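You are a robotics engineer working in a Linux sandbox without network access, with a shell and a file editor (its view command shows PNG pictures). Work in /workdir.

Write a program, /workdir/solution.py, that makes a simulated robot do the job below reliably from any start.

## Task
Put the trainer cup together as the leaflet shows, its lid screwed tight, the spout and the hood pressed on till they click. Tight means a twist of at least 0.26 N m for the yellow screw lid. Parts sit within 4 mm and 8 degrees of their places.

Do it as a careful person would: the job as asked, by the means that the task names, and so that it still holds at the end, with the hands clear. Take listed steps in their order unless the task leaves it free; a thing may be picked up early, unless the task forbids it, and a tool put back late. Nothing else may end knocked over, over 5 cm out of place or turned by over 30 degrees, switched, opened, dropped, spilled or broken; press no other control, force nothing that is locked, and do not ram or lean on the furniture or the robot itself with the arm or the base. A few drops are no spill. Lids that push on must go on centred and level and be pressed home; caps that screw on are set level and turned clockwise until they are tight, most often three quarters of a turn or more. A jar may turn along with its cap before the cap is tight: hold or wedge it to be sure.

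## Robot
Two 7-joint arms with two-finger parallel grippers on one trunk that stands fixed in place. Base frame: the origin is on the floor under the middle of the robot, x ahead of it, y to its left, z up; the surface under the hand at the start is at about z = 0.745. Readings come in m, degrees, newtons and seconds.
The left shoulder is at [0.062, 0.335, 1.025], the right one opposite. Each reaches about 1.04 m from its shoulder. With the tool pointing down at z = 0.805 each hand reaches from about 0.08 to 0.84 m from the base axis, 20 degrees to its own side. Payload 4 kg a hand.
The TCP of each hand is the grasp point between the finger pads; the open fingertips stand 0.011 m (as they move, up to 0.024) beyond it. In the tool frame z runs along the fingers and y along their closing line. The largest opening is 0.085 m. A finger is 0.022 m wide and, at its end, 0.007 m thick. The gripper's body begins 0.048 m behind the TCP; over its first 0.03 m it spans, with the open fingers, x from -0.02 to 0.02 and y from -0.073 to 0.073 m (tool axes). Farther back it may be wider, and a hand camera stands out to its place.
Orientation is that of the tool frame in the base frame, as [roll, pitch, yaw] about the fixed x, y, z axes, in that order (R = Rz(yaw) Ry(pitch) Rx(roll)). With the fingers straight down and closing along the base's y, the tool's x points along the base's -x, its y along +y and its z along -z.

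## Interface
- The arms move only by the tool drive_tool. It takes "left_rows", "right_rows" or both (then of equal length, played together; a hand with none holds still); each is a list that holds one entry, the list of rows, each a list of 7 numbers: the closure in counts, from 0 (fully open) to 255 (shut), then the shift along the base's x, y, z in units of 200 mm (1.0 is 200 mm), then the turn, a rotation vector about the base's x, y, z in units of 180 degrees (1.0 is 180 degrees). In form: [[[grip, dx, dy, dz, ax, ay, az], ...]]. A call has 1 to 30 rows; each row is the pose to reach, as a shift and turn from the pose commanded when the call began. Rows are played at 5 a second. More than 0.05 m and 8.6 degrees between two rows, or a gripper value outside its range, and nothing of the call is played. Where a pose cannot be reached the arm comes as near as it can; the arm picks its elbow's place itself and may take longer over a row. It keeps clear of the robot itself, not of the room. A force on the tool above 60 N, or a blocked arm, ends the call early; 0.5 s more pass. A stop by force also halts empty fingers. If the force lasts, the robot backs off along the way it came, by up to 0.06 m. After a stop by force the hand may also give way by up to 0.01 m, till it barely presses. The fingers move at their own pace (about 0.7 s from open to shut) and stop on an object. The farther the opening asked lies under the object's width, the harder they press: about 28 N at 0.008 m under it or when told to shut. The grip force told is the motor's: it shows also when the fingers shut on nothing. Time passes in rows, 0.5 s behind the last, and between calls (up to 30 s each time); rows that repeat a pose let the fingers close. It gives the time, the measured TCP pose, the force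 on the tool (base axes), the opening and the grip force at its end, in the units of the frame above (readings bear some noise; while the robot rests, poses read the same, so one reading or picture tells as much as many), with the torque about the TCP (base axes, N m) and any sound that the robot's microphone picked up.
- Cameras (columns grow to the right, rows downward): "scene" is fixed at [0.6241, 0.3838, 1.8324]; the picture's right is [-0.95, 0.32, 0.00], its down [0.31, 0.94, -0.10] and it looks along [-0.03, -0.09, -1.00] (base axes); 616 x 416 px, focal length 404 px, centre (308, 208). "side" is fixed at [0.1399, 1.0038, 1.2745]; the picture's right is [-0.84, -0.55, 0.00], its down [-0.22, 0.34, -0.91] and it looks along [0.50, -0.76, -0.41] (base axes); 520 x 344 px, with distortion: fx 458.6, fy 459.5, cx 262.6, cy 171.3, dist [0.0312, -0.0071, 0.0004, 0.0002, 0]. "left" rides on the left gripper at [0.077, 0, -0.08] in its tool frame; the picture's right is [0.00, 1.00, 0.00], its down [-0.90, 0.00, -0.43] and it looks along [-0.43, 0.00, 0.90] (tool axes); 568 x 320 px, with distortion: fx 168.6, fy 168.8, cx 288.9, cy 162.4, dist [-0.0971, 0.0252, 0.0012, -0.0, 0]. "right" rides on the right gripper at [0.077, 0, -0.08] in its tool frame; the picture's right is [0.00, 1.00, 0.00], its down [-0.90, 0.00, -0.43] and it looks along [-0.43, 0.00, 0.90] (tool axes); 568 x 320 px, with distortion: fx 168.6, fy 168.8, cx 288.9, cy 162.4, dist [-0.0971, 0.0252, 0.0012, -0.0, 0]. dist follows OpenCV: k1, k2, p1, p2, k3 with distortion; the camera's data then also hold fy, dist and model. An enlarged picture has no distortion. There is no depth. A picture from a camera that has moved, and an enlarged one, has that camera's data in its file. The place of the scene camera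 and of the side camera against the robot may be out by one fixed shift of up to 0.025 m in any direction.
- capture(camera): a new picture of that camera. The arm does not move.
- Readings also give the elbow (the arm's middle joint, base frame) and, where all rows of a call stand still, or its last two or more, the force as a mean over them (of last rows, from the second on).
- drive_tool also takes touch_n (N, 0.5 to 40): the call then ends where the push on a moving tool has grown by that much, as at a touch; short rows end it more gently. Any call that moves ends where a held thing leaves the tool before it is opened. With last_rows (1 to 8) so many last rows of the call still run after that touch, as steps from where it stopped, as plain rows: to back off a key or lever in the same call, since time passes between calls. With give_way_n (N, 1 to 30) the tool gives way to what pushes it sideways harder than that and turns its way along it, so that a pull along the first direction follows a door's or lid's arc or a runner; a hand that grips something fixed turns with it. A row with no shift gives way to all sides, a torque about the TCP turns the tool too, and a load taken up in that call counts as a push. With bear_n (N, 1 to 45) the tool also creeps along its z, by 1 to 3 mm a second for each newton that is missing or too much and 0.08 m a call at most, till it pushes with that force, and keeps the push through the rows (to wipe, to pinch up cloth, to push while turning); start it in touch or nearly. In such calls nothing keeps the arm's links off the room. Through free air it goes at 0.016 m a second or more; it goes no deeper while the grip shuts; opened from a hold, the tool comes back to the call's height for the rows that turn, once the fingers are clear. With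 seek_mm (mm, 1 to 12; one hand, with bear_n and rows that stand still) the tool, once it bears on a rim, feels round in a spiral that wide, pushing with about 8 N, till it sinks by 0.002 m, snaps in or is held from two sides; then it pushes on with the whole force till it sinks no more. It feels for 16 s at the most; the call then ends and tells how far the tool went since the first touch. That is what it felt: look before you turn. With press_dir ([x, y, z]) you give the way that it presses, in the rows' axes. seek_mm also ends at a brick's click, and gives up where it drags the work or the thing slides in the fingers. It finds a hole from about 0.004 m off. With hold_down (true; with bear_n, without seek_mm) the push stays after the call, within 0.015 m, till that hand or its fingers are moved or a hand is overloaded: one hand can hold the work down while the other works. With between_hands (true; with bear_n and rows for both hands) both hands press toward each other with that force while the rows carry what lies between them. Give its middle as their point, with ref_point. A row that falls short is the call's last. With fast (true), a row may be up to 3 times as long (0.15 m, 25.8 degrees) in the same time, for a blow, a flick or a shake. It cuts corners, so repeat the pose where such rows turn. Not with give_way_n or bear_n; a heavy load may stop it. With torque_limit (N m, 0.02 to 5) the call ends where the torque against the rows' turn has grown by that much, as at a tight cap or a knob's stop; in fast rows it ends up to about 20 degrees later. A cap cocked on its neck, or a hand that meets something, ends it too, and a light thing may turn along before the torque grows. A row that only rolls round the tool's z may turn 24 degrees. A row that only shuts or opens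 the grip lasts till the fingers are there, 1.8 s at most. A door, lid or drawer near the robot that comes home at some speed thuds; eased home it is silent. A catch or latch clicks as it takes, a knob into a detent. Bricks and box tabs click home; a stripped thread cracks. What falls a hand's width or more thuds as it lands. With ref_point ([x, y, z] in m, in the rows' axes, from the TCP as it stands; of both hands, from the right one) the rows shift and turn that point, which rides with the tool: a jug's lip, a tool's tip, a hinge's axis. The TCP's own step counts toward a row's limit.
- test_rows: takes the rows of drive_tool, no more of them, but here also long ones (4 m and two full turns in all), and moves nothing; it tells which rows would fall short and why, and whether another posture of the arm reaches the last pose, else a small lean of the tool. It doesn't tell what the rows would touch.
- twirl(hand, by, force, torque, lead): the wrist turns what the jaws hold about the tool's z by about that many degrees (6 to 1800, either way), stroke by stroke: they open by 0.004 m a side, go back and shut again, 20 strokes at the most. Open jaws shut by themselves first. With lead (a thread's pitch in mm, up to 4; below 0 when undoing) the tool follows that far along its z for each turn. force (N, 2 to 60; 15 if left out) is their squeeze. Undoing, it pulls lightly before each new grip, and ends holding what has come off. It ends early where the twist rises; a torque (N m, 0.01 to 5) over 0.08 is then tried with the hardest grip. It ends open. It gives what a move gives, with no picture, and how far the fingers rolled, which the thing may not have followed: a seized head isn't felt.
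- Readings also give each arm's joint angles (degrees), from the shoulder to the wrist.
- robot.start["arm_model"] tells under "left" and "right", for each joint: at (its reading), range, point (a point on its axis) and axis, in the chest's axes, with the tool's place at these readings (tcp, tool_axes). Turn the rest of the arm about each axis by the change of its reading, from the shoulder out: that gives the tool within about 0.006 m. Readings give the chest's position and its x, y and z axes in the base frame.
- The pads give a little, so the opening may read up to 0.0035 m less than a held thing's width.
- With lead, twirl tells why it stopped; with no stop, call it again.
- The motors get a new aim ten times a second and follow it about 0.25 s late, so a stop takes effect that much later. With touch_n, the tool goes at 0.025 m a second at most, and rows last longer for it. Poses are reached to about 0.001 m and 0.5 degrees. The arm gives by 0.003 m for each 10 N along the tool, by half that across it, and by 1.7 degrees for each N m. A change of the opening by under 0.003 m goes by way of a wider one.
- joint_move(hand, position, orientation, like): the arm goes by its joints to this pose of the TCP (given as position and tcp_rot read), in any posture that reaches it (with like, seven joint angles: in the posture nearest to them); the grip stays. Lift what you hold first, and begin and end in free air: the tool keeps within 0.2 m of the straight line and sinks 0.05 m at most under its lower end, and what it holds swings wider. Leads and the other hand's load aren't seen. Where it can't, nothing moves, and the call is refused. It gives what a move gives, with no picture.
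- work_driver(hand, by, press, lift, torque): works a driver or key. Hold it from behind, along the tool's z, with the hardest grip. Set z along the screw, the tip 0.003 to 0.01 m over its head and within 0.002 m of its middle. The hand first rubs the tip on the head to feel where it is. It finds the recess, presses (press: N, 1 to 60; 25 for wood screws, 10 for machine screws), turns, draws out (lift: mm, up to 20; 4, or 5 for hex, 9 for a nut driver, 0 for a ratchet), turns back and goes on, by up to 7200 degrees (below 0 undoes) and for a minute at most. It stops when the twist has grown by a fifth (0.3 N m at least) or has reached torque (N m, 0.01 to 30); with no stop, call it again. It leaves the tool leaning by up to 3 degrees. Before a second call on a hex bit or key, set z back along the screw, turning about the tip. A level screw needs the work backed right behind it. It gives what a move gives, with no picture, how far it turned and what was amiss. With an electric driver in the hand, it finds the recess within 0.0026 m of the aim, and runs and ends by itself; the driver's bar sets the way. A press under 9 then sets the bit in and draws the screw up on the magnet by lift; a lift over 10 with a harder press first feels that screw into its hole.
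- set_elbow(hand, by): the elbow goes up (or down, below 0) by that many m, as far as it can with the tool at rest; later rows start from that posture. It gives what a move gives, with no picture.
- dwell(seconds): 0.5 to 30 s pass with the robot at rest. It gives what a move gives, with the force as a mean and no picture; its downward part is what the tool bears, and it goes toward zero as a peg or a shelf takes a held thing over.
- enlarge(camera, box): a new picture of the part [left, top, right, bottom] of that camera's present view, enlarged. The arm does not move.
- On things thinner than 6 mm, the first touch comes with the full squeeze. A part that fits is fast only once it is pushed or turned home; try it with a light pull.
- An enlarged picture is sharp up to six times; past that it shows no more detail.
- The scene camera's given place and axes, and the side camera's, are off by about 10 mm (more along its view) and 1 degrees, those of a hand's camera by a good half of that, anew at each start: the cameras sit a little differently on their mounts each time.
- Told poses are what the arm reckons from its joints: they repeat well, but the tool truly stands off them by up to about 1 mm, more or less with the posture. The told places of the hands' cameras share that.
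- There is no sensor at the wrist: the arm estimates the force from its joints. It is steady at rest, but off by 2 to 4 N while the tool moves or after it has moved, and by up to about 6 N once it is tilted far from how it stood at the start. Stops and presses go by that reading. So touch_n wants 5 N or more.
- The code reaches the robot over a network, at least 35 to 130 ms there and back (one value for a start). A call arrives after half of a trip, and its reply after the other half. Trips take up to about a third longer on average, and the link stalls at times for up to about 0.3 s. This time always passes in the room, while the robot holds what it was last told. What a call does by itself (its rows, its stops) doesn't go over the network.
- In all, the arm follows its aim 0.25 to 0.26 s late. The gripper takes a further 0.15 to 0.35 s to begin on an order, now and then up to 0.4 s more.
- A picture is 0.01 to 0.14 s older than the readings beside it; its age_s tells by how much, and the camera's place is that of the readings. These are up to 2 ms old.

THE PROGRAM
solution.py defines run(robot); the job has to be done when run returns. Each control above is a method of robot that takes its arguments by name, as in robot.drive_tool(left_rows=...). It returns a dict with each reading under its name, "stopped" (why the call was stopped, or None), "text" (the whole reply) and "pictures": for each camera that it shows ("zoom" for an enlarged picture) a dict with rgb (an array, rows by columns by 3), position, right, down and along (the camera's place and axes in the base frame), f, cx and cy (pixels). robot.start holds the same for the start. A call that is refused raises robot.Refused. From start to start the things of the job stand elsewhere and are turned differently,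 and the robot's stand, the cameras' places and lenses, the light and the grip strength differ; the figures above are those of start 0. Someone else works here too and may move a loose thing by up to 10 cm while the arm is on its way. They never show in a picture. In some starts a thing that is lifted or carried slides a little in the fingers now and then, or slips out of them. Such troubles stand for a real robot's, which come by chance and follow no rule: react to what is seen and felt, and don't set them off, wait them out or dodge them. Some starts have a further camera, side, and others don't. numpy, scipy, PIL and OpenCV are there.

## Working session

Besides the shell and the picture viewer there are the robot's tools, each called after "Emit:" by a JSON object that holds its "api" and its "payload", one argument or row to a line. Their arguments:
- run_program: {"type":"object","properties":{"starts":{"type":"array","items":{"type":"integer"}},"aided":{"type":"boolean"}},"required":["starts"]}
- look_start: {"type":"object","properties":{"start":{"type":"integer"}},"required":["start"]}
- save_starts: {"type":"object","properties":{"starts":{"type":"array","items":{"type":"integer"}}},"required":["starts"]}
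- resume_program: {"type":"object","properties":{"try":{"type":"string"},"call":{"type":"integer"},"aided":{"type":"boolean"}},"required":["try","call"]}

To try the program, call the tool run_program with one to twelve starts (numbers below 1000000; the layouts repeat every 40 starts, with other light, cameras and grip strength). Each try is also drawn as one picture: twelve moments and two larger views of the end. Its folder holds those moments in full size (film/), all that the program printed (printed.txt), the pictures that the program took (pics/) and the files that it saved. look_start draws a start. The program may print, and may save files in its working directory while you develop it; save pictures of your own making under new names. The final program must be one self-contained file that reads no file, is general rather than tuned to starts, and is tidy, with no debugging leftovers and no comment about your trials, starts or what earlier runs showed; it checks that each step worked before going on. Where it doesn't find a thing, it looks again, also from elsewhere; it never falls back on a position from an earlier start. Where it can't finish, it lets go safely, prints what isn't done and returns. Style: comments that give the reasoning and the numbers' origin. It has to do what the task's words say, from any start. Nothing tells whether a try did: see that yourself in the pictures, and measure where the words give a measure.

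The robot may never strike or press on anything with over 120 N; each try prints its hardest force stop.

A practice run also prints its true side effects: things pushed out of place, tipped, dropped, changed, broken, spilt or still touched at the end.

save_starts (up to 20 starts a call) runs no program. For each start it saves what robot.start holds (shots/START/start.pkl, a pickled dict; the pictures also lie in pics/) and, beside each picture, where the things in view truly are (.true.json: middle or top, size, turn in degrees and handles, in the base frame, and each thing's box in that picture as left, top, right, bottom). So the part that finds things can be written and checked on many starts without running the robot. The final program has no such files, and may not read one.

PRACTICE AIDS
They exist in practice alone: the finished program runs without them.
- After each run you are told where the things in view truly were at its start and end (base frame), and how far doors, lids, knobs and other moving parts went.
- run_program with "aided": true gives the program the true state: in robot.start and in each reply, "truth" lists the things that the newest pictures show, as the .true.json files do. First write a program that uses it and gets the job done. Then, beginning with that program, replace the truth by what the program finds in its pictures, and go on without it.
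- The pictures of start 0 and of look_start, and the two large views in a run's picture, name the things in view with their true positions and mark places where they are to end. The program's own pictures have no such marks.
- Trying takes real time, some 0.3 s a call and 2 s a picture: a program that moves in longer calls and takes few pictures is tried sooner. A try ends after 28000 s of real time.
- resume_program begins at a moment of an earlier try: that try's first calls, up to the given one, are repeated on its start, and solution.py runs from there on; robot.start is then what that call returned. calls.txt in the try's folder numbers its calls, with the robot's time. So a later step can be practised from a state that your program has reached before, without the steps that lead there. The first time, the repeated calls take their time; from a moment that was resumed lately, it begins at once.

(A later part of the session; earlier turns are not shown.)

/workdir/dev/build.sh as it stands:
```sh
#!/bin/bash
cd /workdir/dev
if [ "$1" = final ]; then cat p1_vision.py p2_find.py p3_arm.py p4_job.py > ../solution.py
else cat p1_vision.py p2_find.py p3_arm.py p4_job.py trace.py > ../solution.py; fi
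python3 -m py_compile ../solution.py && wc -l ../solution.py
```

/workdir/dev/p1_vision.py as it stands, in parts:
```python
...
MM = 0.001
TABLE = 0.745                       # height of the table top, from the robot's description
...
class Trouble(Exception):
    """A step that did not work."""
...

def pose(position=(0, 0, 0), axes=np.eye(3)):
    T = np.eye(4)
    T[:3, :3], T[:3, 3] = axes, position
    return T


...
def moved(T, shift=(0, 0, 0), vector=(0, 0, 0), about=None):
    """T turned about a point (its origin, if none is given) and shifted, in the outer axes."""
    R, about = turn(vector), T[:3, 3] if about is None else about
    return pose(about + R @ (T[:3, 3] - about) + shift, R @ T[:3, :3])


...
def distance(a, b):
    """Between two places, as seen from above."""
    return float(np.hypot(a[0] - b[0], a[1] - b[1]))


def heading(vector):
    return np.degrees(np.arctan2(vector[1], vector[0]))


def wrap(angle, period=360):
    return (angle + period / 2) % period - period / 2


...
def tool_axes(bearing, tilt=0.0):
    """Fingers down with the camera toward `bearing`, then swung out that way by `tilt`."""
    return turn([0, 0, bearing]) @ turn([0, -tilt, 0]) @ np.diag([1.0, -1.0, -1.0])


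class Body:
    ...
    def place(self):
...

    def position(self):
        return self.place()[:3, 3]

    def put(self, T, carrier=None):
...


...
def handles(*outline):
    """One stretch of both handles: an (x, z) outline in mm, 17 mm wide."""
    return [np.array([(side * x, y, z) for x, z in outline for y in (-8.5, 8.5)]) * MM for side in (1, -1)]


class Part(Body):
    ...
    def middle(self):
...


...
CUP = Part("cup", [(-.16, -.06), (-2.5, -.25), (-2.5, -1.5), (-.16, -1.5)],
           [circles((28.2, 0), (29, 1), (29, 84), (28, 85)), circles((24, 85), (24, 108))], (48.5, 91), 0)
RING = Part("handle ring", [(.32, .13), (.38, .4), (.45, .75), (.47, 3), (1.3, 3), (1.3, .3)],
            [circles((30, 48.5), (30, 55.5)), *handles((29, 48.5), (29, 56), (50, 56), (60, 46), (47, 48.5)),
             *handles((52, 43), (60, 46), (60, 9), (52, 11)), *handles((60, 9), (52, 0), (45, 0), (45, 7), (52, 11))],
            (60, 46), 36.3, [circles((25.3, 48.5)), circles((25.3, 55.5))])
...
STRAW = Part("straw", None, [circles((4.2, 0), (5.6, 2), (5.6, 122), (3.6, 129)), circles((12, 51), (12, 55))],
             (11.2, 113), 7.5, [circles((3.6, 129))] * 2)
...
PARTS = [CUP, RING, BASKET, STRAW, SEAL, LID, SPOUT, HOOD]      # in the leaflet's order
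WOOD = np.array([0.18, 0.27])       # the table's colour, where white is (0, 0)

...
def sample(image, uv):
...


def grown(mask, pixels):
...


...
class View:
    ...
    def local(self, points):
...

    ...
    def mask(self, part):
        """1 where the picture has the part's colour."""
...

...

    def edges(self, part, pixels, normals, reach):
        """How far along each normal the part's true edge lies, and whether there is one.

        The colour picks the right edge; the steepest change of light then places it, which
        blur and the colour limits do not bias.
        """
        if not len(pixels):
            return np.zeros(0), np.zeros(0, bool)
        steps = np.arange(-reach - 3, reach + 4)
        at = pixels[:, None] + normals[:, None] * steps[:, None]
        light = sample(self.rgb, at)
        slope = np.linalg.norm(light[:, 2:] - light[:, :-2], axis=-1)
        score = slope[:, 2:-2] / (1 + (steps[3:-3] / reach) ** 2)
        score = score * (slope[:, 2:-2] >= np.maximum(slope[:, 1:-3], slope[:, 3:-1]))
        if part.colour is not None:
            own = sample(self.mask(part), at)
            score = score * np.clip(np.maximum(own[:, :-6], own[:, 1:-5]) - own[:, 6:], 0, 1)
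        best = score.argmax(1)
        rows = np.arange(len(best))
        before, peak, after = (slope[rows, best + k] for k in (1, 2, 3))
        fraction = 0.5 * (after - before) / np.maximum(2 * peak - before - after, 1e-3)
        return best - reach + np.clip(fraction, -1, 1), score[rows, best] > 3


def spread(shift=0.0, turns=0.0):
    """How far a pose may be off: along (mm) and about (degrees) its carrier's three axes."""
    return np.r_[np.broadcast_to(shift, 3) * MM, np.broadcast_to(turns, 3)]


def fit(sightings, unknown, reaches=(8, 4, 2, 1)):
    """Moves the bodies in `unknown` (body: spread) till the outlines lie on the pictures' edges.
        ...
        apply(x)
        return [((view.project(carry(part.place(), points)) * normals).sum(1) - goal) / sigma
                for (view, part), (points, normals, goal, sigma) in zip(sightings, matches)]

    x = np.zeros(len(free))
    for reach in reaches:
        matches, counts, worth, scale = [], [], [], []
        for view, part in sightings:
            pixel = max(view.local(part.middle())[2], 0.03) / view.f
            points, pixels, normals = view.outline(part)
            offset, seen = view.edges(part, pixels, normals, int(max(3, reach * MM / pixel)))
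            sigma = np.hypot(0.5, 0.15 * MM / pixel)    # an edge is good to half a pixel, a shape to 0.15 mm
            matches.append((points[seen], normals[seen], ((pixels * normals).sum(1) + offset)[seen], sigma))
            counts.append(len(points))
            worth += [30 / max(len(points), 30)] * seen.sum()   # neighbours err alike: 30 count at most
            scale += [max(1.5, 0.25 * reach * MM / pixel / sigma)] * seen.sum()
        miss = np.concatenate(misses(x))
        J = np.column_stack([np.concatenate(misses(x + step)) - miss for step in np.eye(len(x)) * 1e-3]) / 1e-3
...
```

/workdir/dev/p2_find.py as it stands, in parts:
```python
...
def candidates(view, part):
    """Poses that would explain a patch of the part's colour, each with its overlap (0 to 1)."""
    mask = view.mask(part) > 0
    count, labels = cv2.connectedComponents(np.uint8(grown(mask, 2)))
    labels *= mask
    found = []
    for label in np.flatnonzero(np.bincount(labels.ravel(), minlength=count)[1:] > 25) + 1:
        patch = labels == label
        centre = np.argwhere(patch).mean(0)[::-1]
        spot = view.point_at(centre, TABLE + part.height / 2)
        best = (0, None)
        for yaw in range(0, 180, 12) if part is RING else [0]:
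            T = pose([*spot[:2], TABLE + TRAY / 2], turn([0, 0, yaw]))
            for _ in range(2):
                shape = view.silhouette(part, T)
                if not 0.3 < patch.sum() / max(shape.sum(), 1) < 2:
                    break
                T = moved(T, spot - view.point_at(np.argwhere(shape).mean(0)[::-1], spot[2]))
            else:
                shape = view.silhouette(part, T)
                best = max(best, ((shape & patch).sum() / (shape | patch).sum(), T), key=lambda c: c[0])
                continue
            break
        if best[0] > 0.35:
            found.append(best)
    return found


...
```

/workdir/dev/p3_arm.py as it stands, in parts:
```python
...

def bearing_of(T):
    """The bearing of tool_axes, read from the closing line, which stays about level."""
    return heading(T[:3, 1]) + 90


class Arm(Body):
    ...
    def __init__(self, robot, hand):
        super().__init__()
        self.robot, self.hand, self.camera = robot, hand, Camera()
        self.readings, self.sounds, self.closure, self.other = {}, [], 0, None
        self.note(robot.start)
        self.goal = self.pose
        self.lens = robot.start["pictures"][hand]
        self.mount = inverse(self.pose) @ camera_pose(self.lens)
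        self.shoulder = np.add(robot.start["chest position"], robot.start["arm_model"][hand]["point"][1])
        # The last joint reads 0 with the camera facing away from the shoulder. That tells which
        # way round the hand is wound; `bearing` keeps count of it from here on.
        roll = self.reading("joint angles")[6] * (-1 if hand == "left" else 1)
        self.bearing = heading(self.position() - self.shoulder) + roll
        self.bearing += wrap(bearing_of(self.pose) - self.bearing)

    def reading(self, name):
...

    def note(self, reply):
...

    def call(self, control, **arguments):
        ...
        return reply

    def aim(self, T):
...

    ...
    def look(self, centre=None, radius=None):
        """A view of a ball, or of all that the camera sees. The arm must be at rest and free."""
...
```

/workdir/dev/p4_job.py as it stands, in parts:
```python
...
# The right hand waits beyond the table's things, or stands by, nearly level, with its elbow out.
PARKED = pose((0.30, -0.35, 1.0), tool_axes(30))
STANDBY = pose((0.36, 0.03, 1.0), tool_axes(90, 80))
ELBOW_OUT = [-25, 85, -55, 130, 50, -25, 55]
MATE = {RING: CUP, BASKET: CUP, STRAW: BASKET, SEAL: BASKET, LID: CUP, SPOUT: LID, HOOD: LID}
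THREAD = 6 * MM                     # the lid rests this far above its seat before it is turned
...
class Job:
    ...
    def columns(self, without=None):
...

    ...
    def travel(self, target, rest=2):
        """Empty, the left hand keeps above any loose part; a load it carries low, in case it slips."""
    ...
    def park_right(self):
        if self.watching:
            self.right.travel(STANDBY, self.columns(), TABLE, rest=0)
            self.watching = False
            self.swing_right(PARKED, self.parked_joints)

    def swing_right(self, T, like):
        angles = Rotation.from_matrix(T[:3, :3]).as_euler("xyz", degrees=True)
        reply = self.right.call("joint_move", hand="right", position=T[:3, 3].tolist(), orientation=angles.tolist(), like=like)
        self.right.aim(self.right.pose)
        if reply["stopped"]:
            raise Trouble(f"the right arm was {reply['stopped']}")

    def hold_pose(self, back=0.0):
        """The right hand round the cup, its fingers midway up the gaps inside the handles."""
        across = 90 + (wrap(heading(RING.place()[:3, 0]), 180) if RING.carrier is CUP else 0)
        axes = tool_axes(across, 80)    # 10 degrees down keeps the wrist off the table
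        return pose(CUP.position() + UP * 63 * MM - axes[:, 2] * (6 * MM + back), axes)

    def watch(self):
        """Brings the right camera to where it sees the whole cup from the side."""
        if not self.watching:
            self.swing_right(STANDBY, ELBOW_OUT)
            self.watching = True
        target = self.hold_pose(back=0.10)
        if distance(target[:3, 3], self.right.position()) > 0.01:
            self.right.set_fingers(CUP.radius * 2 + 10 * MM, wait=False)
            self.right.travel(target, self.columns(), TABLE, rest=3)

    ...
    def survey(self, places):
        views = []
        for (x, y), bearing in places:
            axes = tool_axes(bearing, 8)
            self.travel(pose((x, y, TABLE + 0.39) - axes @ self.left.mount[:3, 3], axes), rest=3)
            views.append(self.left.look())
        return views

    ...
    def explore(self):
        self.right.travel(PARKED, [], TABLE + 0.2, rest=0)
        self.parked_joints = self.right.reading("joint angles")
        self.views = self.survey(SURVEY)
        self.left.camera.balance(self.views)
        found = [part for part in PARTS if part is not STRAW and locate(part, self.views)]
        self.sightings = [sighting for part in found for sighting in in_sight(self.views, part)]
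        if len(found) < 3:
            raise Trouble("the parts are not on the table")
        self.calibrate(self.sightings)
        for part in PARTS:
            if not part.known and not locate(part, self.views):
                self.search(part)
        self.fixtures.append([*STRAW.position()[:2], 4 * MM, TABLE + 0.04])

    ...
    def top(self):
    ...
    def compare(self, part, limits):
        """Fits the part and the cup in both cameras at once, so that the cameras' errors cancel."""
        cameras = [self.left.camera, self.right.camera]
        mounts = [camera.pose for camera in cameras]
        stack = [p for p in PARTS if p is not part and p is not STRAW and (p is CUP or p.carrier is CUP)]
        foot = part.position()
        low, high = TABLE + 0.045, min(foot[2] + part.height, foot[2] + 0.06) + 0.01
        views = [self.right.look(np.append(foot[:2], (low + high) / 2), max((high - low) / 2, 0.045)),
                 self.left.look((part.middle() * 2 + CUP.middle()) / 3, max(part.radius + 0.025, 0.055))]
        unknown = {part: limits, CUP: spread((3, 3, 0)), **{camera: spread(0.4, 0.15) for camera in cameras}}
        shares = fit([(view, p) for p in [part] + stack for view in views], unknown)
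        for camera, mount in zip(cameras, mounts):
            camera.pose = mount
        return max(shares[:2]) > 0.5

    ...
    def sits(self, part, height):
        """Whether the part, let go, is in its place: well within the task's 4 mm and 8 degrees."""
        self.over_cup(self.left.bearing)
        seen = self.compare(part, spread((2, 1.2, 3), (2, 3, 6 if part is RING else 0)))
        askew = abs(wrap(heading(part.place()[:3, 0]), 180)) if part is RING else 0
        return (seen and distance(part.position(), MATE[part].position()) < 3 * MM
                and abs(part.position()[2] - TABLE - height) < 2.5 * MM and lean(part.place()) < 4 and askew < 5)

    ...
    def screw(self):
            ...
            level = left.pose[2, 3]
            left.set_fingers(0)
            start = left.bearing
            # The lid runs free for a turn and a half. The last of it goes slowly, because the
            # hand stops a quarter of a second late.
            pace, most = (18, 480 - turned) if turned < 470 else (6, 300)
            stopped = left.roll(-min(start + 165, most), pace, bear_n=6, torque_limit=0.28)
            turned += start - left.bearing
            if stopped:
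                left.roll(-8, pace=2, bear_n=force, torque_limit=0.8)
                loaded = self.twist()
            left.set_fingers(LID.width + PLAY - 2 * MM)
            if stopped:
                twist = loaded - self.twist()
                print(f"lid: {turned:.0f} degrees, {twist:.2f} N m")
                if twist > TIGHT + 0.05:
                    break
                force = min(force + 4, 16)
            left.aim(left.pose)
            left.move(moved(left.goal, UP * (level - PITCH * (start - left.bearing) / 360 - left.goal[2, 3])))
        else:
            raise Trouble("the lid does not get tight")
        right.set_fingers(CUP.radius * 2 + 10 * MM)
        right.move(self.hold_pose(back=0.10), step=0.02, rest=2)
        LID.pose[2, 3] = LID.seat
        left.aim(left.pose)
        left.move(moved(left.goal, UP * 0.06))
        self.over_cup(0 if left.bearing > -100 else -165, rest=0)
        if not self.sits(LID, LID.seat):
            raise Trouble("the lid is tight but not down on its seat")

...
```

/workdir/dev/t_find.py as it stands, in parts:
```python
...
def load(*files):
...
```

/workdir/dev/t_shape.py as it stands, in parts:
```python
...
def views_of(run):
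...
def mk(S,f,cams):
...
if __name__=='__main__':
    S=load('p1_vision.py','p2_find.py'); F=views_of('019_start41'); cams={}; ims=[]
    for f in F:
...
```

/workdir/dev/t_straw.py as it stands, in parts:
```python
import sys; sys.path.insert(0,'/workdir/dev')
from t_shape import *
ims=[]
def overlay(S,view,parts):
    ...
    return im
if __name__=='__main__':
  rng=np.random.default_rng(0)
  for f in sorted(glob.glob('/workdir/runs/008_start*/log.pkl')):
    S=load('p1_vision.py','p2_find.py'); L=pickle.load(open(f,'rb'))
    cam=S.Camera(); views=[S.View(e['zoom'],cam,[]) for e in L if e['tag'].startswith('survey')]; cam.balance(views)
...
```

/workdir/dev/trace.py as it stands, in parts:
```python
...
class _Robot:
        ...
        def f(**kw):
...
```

View /tmp/a.png

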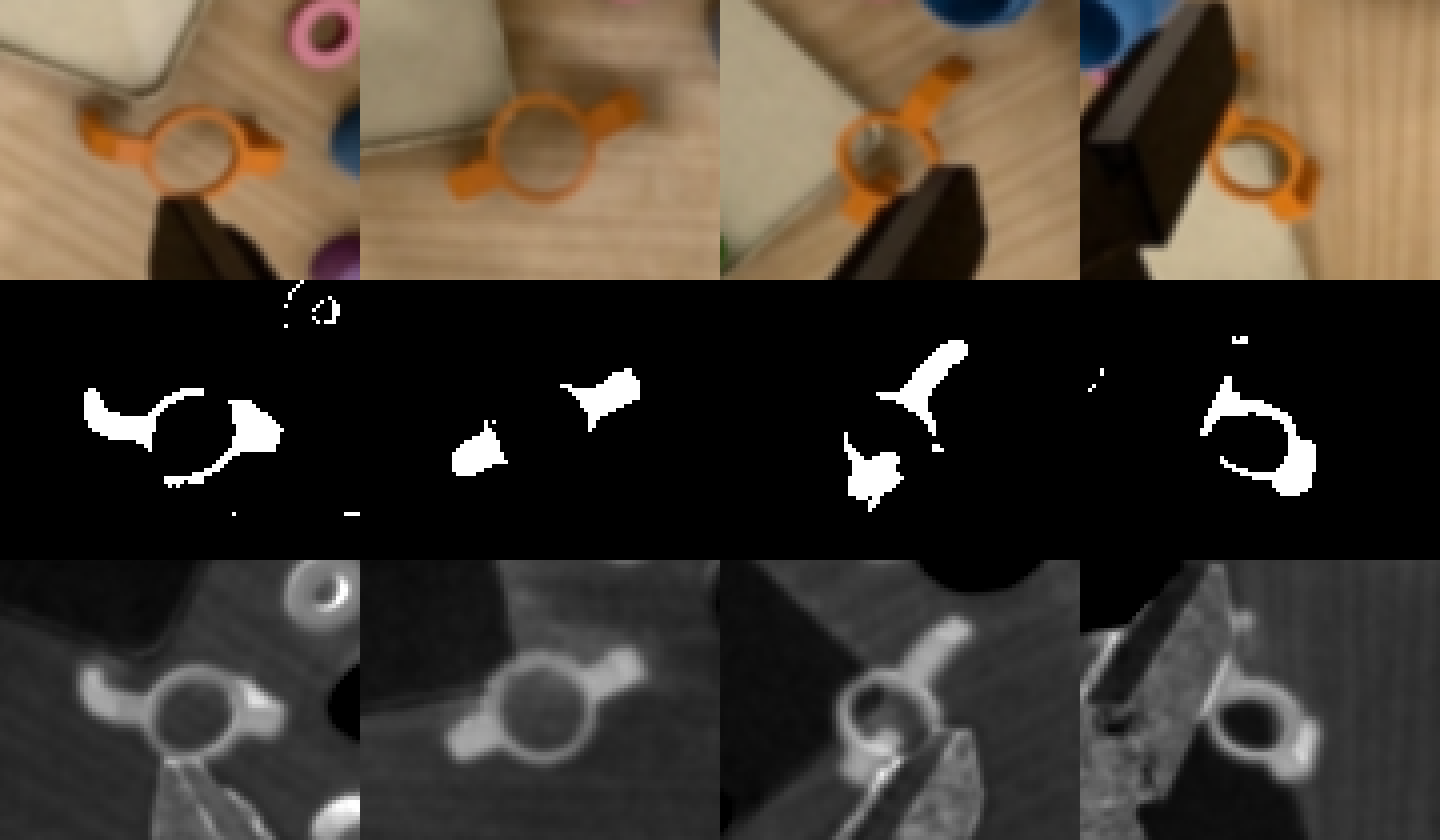

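```bash
cd /workdir && python3 - <<'E'
p='dev/p1_vision.py'; s=open(p).read()
a=s.index("    def edges(self"); b=s.index("def spread(")
s=s[:a]+'''    def pixel(self, part):
        """The size of a pixel at the part's distance."""
        return max(self.local(part.middle())[2], 0.03) / self.f

    def edges(self, part, pixels, normals, reach):
        """How far along each normal the part's true edge lies, and whether there is one.

        The colour picks the right edge; the steepest change of light then places it, which
        blur and the colour limits do not bias. Glossy plastic pales toward its outline, so the
        colour may end a little before the edge.
        """
        if not len(pixels):
            return np.zeros(0), np.zeros(0, bool)
        fade = int(SHEEN / self.pixel(part)) + 1
        steps = np.arange(-reach - 3 - fade, reach + 4)
        at = pixels[:, None] + normals[:, None] * steps[:, None]
        light = sample(self.rgb, at[:, fade:])
        slope = np.linalg.norm(light[:, 2:] - light[:, :-2], axis=-1)
        score = slope[:, 2:-2] / (1 + (steps[fade + 3:-3] / reach) ** 2)
        score = score * (slope[:, 2:-2] >= np.maximum(slope[:, 1:-3], slope[:, 3:-1]))
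        if part.colour is not None:
            own = sample(self.mask(part), at)
            lately = np.maximum.accumulate(own + steps / fade, 1) - steps / fade
            score = score * np.clip(np.maximum(own[:, fade:-6], lately[:, fade + 1:-5]) - own[:, fade + 6:], 0, 1)
        best = score.argmax(1)
        rows = np.arange(len(best))
        before, peak, after = (slope[rows, best + k] for k in (1, 2, 3))
        fraction = 0.5 * (after - before) / np.maximum(2 * peak - before - after, 1e-3)
        return best - reach + np.clip(fraction, -1, 1), score[rows, best] > 3


'''+s[b:]
s=s.replace("            pixel = max(view.local(part.middle())[2], 0.03) / view.f\n","            pixel = view.pixel(part)\n")
s=s.replace("WOOD = np.array","SHEEN = 6 * MM                      # how wide the pale margin of a glossy part can be\nWOOD = np.array")
open(p,'w').write(s)
p='dev/p2_find.py'; s=open(p).read()
s=s.replace('''    count, labels = cv2.connectedComponents(np.uint8(grown(mask, 2)))''','''    gap = 2 + int(view.f * 0.05) * (part is RING)       # the ring's thin band may not show
    count, labels = cv2.connectedComponents(np.uint8(grown(mask, gap)))''')
open(p,'w').write(s)
E
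cat > dev/t_edge.py <<'E'
"""errors of the two-camera fit against the truth, over recorded runs"""
import sys; sys.path.insert(0,'/workdir/dev')
from t_straw import *
def setup(S,f,base=None):
    for p in S.PARTS:
        T=f['parts'][p.name].copy(); t=f['truth'].get(N[p.name]); p.carrier=None; p.known=t is not None
        if t is not None:
            p.pose=T; p.pose=S.moved(T,np.array(t['centre'])-p.middle())
def pairs(F): return [(a,b) for a,b in zip(F,F[1:]) if isright(a) and not isright(b) and b['n']==a['n']+1]
def isright(f): z=f['zoom']; return z['position'][2]<.96 and z['along'][1]>.6
def evaluate(runs,change=None,show=None):
    rng=np.random.default_rng(0); E={}; ims=[]
    for run in runs:
        S=load('p1_vision.py','p2_find.py')
        if change: change(S)
        F=views_of(run); cams={}
        for a,b in pairs(F):
            va,vb=mk(S,a,cams),mk(S,b,cams); setup(S,b); c=S.CUP.position()
            on=[p for p in S.PARTS if p.known and S.distance(p.position(),c)<.02]
            part=max(on,key=S.PARTS.index); true={p:p.middle() for p in on}
            for p in on:
                if p not in(S.CUP,part): p.put(p.place(),S.CUP)
            S.CUP.pose=S.moved(S.CUP.pose,np.r_[rng.normal(0,.001,2),0]); part.pose=S.moved(part.pose,rng.normal(0,.001,3))
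            stack=[p for p in on if p is not part and p is not S.STRAW]
            sh=S.fit([(v,p) for p in [part]+stack for v in (va,vb)],{part:S.spread((3,3,3),(2,2,3 if part is S.RING else 0)),S.CUP:S.spread((3,3,0)),**{k:S.spread(.4,.15) for k in cams.values()}})
            E.setdefault(part.name,[]).append(np.r_[(part.middle()-true[part])*1000,(S.CUP.middle()-true[S.CUP])[:2]*1000,sh[:4]])
            if show and (run,b['n']) in show: ims.append(np.hstack([overlay(S,v,[part]+stack) for v in(va,vb)]))
    for k,e in E.items():
        e=np.array(e); rel=e[:,:2]-e[:,3:5]
        print('%-13s n%-3d mean'%(k,len(e)),e[:,:5].mean(0),'sd',e[:,:5].std(0),'relmax',abs(rel).max(0),'shares',e[:,5:].mean(0),e[:,5:7].max(1).min().round(2))
    if ims: cv2.imwrite('/tmp/a.png',np.vstack(ims)[...,::-1])
if __name__=='__main__':
    runs=['019_start41','020_start41','020_start42','020_start43']
    for sheen in (0,3,6,10):
        print('sheen',sheen); evaluate(runs,lambda S:setattr(S,'SHEEN',sheen*1e-3),[('020_start42',43),('020_start41',88),('020_start43',99)] if sheen==6 else None)
E
python3 dev/t_edge.py
```

```text
sheen 0
handle ring   n24  mean [-0.07  0.2   0.69 -0.68  1.15] sd [0.37 0.58 0.57 0.26 1.64] relmax [1.19 6.4 ] shares [0.43 0.83 0.53 0.32] 0.76
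fruit basket  n6   mean [-0.3   0.57  1.18 -0.49  0.44] sd [0.37 0.18 0.61 0.22 0.36] relmax [0.7 0.4] shares [0.94 0.9  0.4  0.09] 0.79
straw         n18  mean [-0.61  0.37 -1.06 -0.54  0.29] sd [0.48 0.34 1.17 0.25 0.24] relmax [1.4  0.82] shares [0.88 0.99 0.4  0.  ] 0.95
sheen 3
handle ring   n24  mean [ 0.02  0.1   0.65 -0.48  0.34] sd [0.31 0.56 0.55 0.2  0.45] relmax [0.99 1.04] shares [0.47 0.84 0.72 0.39] 0.73
fruit basket  n6   mean [-0.23  0.58  1.2  -0.5   0.51] sd [0.42 0.32 0.47 0.18 0.42] relmax [1.   0.45] shares [0.92 0.96 0.65 0.09] 0.92
straw         n18  mean [-0.61  0.38 -1.04 -0.52  0.3 ] sd [0.48 0.31 1.15 0.25 0.3 ] relmax [1.34 0.75] shares [0.88 0.99 0.54 0.  ] 0.98
sheen 6
handle ring   n24  mean [ 0.02  0.14  0.64 -0.48  0.38] sd [0.33 0.48 0.55 0.24 0.36] relmax [1.08 1.38] shares [0.49 0.84 0.91 0.53] 0.75
fruit basket  n6   mean [-0.23  0.52  1.18 -0.54  0.48] sd [0.39 0.25 0.54 0.17 0.38] relmax [0.84 0.35] shares [0.94 0.96 0.75 0.1 ] 0.93
straw         n18  mean [-0.62  0.39 -1.04 -0.5   0.32] sd [0.48 0.35 1.16 0.22 0.31] relmax [1.37 0.83] shares [0.88 0.99 0.73 0.  ] 0.99
sheen 10
handle ring   n24  mean [ 0.03  0.15  0.64 -0.5   0.36] sd [0.31 0.4  0.58 0.32 0.26] relmax [1.08 1.04] shares [0.49 0.85 0.92 0.75] 0.8
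fruit basket  n6   mean [-0.26  0.41  1.14 -0.54  0.31] sd [0.41 0.34 0.55 0.17 0.47] relmax [0.83 0.45] shares [0.93 0.96 0.79 0.09] 0.93
straw         n18  mean [-0.63  0.29 -1.08 -0.54  0.19] sd [0.47 0.31 1.16 0.23 0.26] relmax [1.38 0.83] shares [0.88 0.99 0.73 0.  ] 0.95
```

View /tmp/a.png

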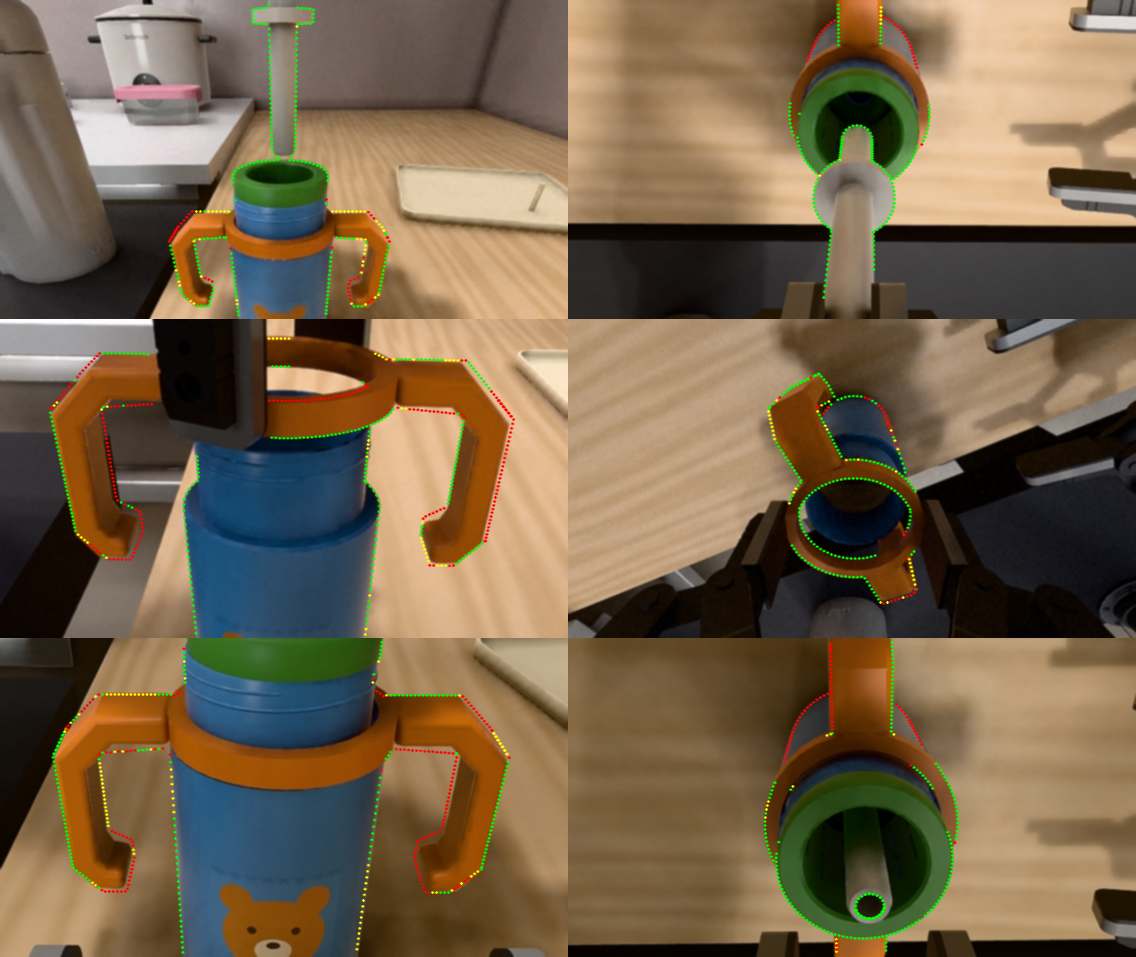

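```bash
cd /workdir && python3 - <<'E'
p='dev/p1_vision.py'; s=open(p).read()
s=s.replace("SHEEN = 6 * MM ","SHEEN = 8 * MM ")
s=s.replace("for y in (-8.5, 8.5)]","for y in (-8, 8)]").replace("17 mm wide","16 mm wide")
open(p,'w').write(s)

p='dev/p3_arm.py'; s=open(p).read()
s=s.replace('''        self.note(robot.start)
        self.goal = self.pose
''','''        self.note(robot.start)
''')
s=s.replace('''        # The last joint reads 0 with the camera facing away from the shoulder. That tells which
        # way round the hand is wound; `bearing` keeps count of it from here on.
        roll = self.reading("joint angles")[6] * (-1 if hand == "left" else 1)
        self.bearing = heading(self.position() - self.shoulder) + roll
        self.bearing += wrap(bearing_of(self.pose) - self.bearing)
''','''        self.goal, self.bearing = self.pose, 0      # `bearing` counts on beyond half a turn
''')
s=s.replace('''        if stopped:
            raise Trouble(f"the {self.hand} hand was {stopped}")
''','''        if stopped:
            raise Trouble(f"the {self.hand} hand was {stopped}")
        if np.linalg.norm((self.pose - self.goal)[:3, 3]) > 0.012:
            self.aim(self.pose)
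            raise Trouble(f"the {self.hand} arm fell short")

    def swing(self, T, joints):
        """Goes by the joints, into the posture nearest to the one given."""
        angles = Rotation.from_matrix(T[:3, :3]).as_euler("xyz", degrees=True)
        reply = self.call("joint_move", hand=self.hand, position=T[:3, 3].tolist(), orientation=angles.tolist(), like=joints)
        self.bearing = bearing_of(T)
        self.aim(self.pose)
        if reply["stopped"]:
            raise Trouble(f"the {self.hand} arm was {reply['stopped']}")
''')
s=s.replace('''def bearing_of(T):
    """The bearing of tool_axes, read from the closing line, which stays about level."""
    return heading(T[:3, 1]) + 90''','''def bearing_of(T):
    """The bearing of tool_axes, read from the closing line, which stays about level."""
    return wrap(heading(T[:3, 1]) + 90)''')
open(p,'w').write(s)

p='dev/p4_job.py'; s=open(p).read()
s=s.replace('''PARKED = pose((0.30, -0.35, 1.0), tool_axes(30))
STANDBY = pose((0.36, 0.03, 1.0), tool_axes(90, 80))
ELBOW_OUT = [-25, 85, -55, 130, 50, -25, 55]
''','''PARKED = pose((0.32, -0.35, 1.0), tool_axes(30)), [0, 5, 0, 120, 0, 60, 30]
STANDBY = pose((0.36, 0.03, 1.0), tool_axes(90, 80)), [-25, 85, -55, 130, 50, -25, 55]
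# From this posture the left arm reaches the whole table with its joints far from their ends.
READY = pose((0.48, 0.40, 1.04), tool_axes(10)), [-10, 15, 0, 95, 0, 70, 0]
''')
s=s.replace('''            self.right.travel(STANDBY, self.columns(), TABLE, rest=0)
            self.watching = False
            self.swing_right(PARKED, self.parked_joints)
''','''            self.right.travel(STANDBY[0], self.columns(), TABLE, rest=0)
            self.watching = False
            self.right.swing(*PARKED)
''')
a=s.index("    def swing_right"); b=s.index("    def hold_pose"); s=s[:a]+s[b:]
s=s.replace("self.swing_right(STANDBY, ELBOW_OUT)","self.right.swing(*STANDBY)")
s=s.replace('''        self.right.travel(PARKED, [], TABLE + 0.2, rest=0)
        self.parked_joints = self.right.reading("joint angles")
''','''        self.right.swing(*PARKED)
        self.left.swing(*READY)
''')
s=s.replace('''            views.append(self.left.look())
        return views''','''            views += [self.left.look(), self.left.look(np.array([x - 0.03, y, TABLE]), 0.22)]
        return views''')
s=s.replace("low, high = TABLE + 0.045, min(foot[2] + part.height, foot[2] + 0.06) + 0.01","low, high = TABLE + 0.045, max(foot[2] + min(part.height, 0.06), TABLE + self.top()) + 0.01")
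s=s.replace('''        seen = self.compare(part, spread((2, 1.2, 3), (2, 3, 6 if part is RING else 0)))''','''        tilt = 0.5 if part is STRAW else 2.5     # only the straw's top shows, and its collar lies flat
        seen = self.compare(part, spread((2, 1.2, 3), (tilt, tilt, 6 if part is RING else 0)))''')
open(p,'w').write(s)
E
dev/build.sh
```

```text
1223 ../solution.py
```

Emit:
{"api": "run_program", "payload": {
  "starts": [41,42,43,44,45,46],
  "aided": true
}}

```text
start 41: the program ran to its end; ended at 173 s after 110 calls; force stops 0; side effects: none; picture: runs/021_start41/film.png
truly, at the start (base frame, m): blue trainer cup middle [0.5, 0.177, 0.799], turned 129.0 degrees; orange handle ring middle [0.449, 0.526, 0.775], turned 132.0 degrees; green fruit basket middle [0.431, 0.314, 0.777], turned -128.0 degrees; white inner straw middle [0.579, 0.424, 0.813], turned 77.0 degrees; pink seal ring middle [0.43, 0.0, 0.753], turned 15.0 degrees; yellow screw lid middle [0.553, -0.116, 0.767], turned 50.0 degrees; teal spout middle [0.417, 0.15, 0.763], turned 75.0 degrees; purple hood middle [0.606, -0.03, 0.772], turned 90.0 degrees; white tray middle [0.561, 0.015, 0.751], turned -90.0 degrees; cream tray middle [0.545, 0.478, 0.764], turned -103.0 degrees
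truly, at the end (base frame, m): blue trainer cup middle [0.279, 0.211, 0.799], turned -2.0 degrees; orange handle ring middle [0.278, 0.211, 0.809], turned 180.0 degrees; green fruit basket middle [0.279, 0.21, 0.83], turned -124.0 degrees; white inner straw middle [0.279, 0.21, 0.817], turned 67.0 degrees; pink seal ring middle [0.385, 0.042, 0.751], turned 37.0 degrees; yellow screw lid middle [0.553, -0.116, 0.767], turned 50.0 degrees; teal spout middle [0.417, 0.15, 0.763], turned 75.0 degrees; purple hood middle [0.606, -0.03, 0.772], turned 90.0 degrees; white tray middle [0.561, 0.015, 0.751], turned -90.0 degrees; trainer cup leaflet middle [0.794, 0.23, 0.878], turned -90.0 degrees
Not done: the right hand was stopped in row 8 (right hand): the arm was blocked (hand on the other arm); the commanded pose is now the measured one
real 237 cpu 12

start 42: the program ran to its end; ended at 208 s after 146 calls; force stops 0; side effects: trainer seal is still touched; picture: runs/021_start42/film.png
truly, at the start (base frame, m): blue trainer cup middle [0.562, 0.276, 0.799], turned -11.0 degrees; orange handle ring middle [0.504, 0.573, 0.775], turned 115.0 degrees; green fruit basket middle [0.714, 0.681, 0.777], turned 154.0 degrees; white inner straw middle [0.656, 0.5, 0.813], turned 90.0 degrees; pink seal ring middle [0.67, 0.331, 0.751], turned -55.0 degrees; yellow screw lid middle [0.519, 0.375, 0.767], turned -75.0 degrees; teal spout middle [0.606, -0.02, 0.763], turned -133.0 degrees; purple hood middle [0.552, 0.054, 0.772], turned 65.0 degrees; white tray middle [0.611, 0.115, 0.751], turned -90.0 degrees
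truly, at the end (base frame, m): blue trainer cup middle [0.292, 0.209, 0.799], turned -1.0 degrees; orange handle ring middle [0.292, 0.21, 0.809], turned 0.0 degrees; green fruit basket middle [0.292, 0.21, 0.83], turned 155.0 degrees; white inner straw middle [0.291, 0.209, 0.817], turned 71.0 degrees; pink seal ring middle [0.292, 0.207, 0.868], turned -56.0 degrees; yellow screw lid middle [0.519, 0.375, 0.767], turned -75.0 degrees; teal spout middle [0.606, -0.02, 0.763], turned -133.0 degrees; purple hood middle [0.552, 0.054, 0.772], turned 65.0 degrees; white tray middle [0.611, 0.115, 0.751], turned -90.0 degrees
Not done: the seal ring does not go on
real 328 cpu 15

start 43: the program ran to its end; ended at 362 s after 245 calls; force stops 0; side effects: none; picture: runs/021_start43/film.png
truly, at the start (base frame, m): blue trainer cup middle [0.512, 0.22, 0.799], turned -103.0 degrees; orange handle ring middle [0.463, 0.343, 0.773], turned 134.0 degrees; green fruit basket middle [0.554, 0.499, 0.78], turned 91.0 degrees; white inner straw middle [0.603, 0.401, 0.813], turned 102.0 degrees; pink seal ring middle [0.649, -0.113, 0.751], turned -162.0 degrees; yellow screw lid middle [0.546, -0.126, 0.767], turned 97.0 degrees; teal spout middle [0.415, 0.088, 0.763], turned 142.0 degrees; purple hood middle [0.626, 0.078, 0.772], turned -122.0 degrees; cream tray middle [0.55, 0.436, 0.764], turned -78.0 degrees; white tray middle [0.561, 0.015, 0.751], turned -78.0 degrees; trainer cup leaflet middle [0.794, 0.23, 0.878], turned -90.0 degrees
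truly, at the end (base frame, m): blue trainer cup middle [0.284, 0.211, 0.799], turned -88.0 degrees; orange handle ring middle [0.284, 0.21, 0.809], turned -180.0 degrees; green fruit basket middle [0.284, 0.211, 0.83], turned 54.0 degrees; white inner straw middle [0.284, 0.211, 0.817], turned 100.0 degrees; pink seal ring middle [0.284, 0.21, 0.862], turned -115.0 degrees; yellow screw lid middle [0.284, 0.211, 0.862], turned -47.0 degrees; teal spout middle [0.284, 0.211, 0.89], turned 177.0 degrees; purple hood middle [0.284, 0.211, 0.895], turned -87.0 degrees; white tray middle [0.561, 0.015, 0.751], turned -78.0 degrees; cream tray middle [0.55, 0.436, 0.764], turned -78.0 degrees
lid: 547 degrees, 0.33 N m
The trainer cup is together.
real 753 cpu 18

start 44: the program ran to its end; ended at 410 s after 291 calls; force stops 0; side effects: none; picture: runs/021_start44/film.png
truly, at the start (base frame, m): blue trainer cup middle [0.653, 0.221, 0.799], turned -86.0 degrees; orange handle ring middle [0.59, 0.349, 0.773], turned 115.0 degrees; green fruit basket middle [0.596, 0.545, 0.78], turned -116.0 degrees; white inner straw middle [0.742, 0.446, 0.813], turned 100.0 degrees; pink seal ring middle [0.694, 0.301, 0.751], turned -46.0 degrees; yellow screw lid middle [0.686, -0.078, 0.767], turned -29.0 degrees; teal spout middle [0.783, 0.146, 0.767], turned 171.0 degrees; purple hood middle [0.567, 0.169, 0.768], turned 140.0 degrees
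truly, at the end (base frame, m): blue trainer cup middle [0.436, 0.207, 0.799], turned -33.0 degrees; orange handle ring middle [0.437, 0.206, 0.809], turned 147.0 degrees; green fruit basket middle [0.437, 0.208, 0.83], turned -171.0 degrees; white inner straw middle [0.437, 0.208, 0.817], turned 58.0 degrees; pink seal ring middle [0.437, 0.208, 0.862], turned -74.0 degrees; yellow screw lid middle [0.436, 0.207, 0.862], turned -176.0 degrees; teal spout middle [0.783, 0.146, 0.767], turned 171.0 degrees; purple hood middle [0.567, 0.169, 0.768], turned 140.0 degrees; white tray middle [0.711, 0.065, 0.751], turned -90.0 degrees; cream tray middle [0.69, 0.483, 0.764], turned -80.0 degrees
lid: 41 degrees, 0.07 N m
lid: 542 degrees, -0.12 N m
lid: 544 degrees, 0.27 N m
lid: 551 degrees, -0.14 N m
lid: 552 degrees, -0.05 N m
lid: 554 degrees, -0.23 N m
lid: 555 degrees, -0.19 N m
lid: 556 degrees, -0.00 N m
lid: 558 degrees, -0.16 N m
lid: 559 degrees, 0.70 N m
Not done: the lid is tight but not down on its seat
real 1072 cpu 16

start 45: the program ran to its end; ended at 170 s after 115 calls; force stops 0; side effects: cup job leaflet is still touched; picture: runs/021_start45/film.png
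truly, at the start (base frame, m): blue trainer cup middle [0.563, 0.352, 0.799], turned -139.0 degrees; orange handle ring middle [0.438, 0.329, 0.773], turned -23.0 degrees; green fruit basket middle [0.597, 0.697, 0.78], turned 118.0 degrees; white inner straw middle [0.563, 0.583, 0.813], turned 84.0 degrees; pink seal ring middle [0.415, 0.215, 0.751], turned 131.0 degrees; yellow screw lid middle [0.591, 0.024, 0.767], turned 56.0 degrees; teal spout middle [0.552, 0.224, 0.767], turned 71.0 degrees; purple hood middle [0.705, 0.107, 0.768], turned 69.0 degrees; cream tray middle [0.523, 0.633, 0.764], turned -96.0 degrees; white tray middle [0.561, 0.165, 0.751], turned -90.0 degrees
truly, at the end (base frame, m): blue trainer cup middle [0.277, 0.166, 0.799], turned -7.0 degrees; orange handle ring middle [0.277, 0.166, 0.809], turned -1.0 degrees; green fruit basket middle [0.278, 0.166, 0.83], turned 134.0 degrees; white inner straw middle [0.563, 0.583, 0.813], turned 84.0 degrees; pink seal ring middle [0.415, 0.215, 0.751], turned 131.0 degrees; yellow screw lid middle [0.591, 0.024, 0.767], turned 56.0 degrees; teal spout middle [0.552, 0.224, 0.767], turned 71.0 degrees; purple hood middle [0.701, 0.088, 0.768], turned 62.0 degrees; trainer cup leaflet middle [0.824, 0.323, 0.89], turned -90.0 degrees; white tray middle [0.561, 0.165, 0.751], turned -90.0 degrees
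Not done: the left hand was stopped in row 8 (left hand): the arm was blocked; the commanded pose is now the measured one
real 242 cpu 15

start 46: the program ran to its end; ended at 210 s after 147 calls; force stops 0; side effects: trainer seal is still touched; picture: runs/021_start46/film.png
truly, at the start (base frame, m): blue trainer cup middle [0.667, 0.35, 0.799], turned 70.0 degrees; orange handle ring middle [0.566, 0.545, 0.777], turned 107.0 degrees; green fruit basket middle [0.749, 0.682, 0.777], turned 72.0 degrees; white inner straw middle [0.685, 0.493, 0.813], turned 90.0 degrees; pink seal ring middle [0.747, 0.301, 0.751], turned 90.0 degrees; yellow screw lid middle [0.55, 0.359, 0.767], turned -6.0 degrees; teal spout middle [0.636, -0.024, 0.763], turned -104.0 degrees; purple hood middle [0.513, 0.157, 0.768], turned -104.0 degrees; cream tray middle [0.64, 0.538, 0.764], turned -90.0 degrees
truly, at the end (base frame, m): blue trainer cup middle [0.355, 0.206, 0.799], turned -9.0 degrees; orange handle ring middle [0.356, 0.206, 0.809], turned 1.0 degrees; green fruit basket middle [0.356, 0.207, 0.83], turned 45.0 degrees; white inner straw middle [0.356, 0.208, 0.817], turned 75.0 degrees; pink seal ring middle [0.355, 0.207, 0.902], turned 126.0 degrees; yellow screw lid middle [0.55, 0.359, 0.767], turned -6.0 degrees; teal spout middle [0.636, -0.024, 0.763], turned -104.0 degrees; purple hood middle [0.513, 0.157, 0.768], turned -104.0 degrees; white tray middle [0.661, 0.115, 0.751], turned -90.0 degrees
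Not done: the seal ring is not in the fingers as it should be
real 303 cpu 14
```

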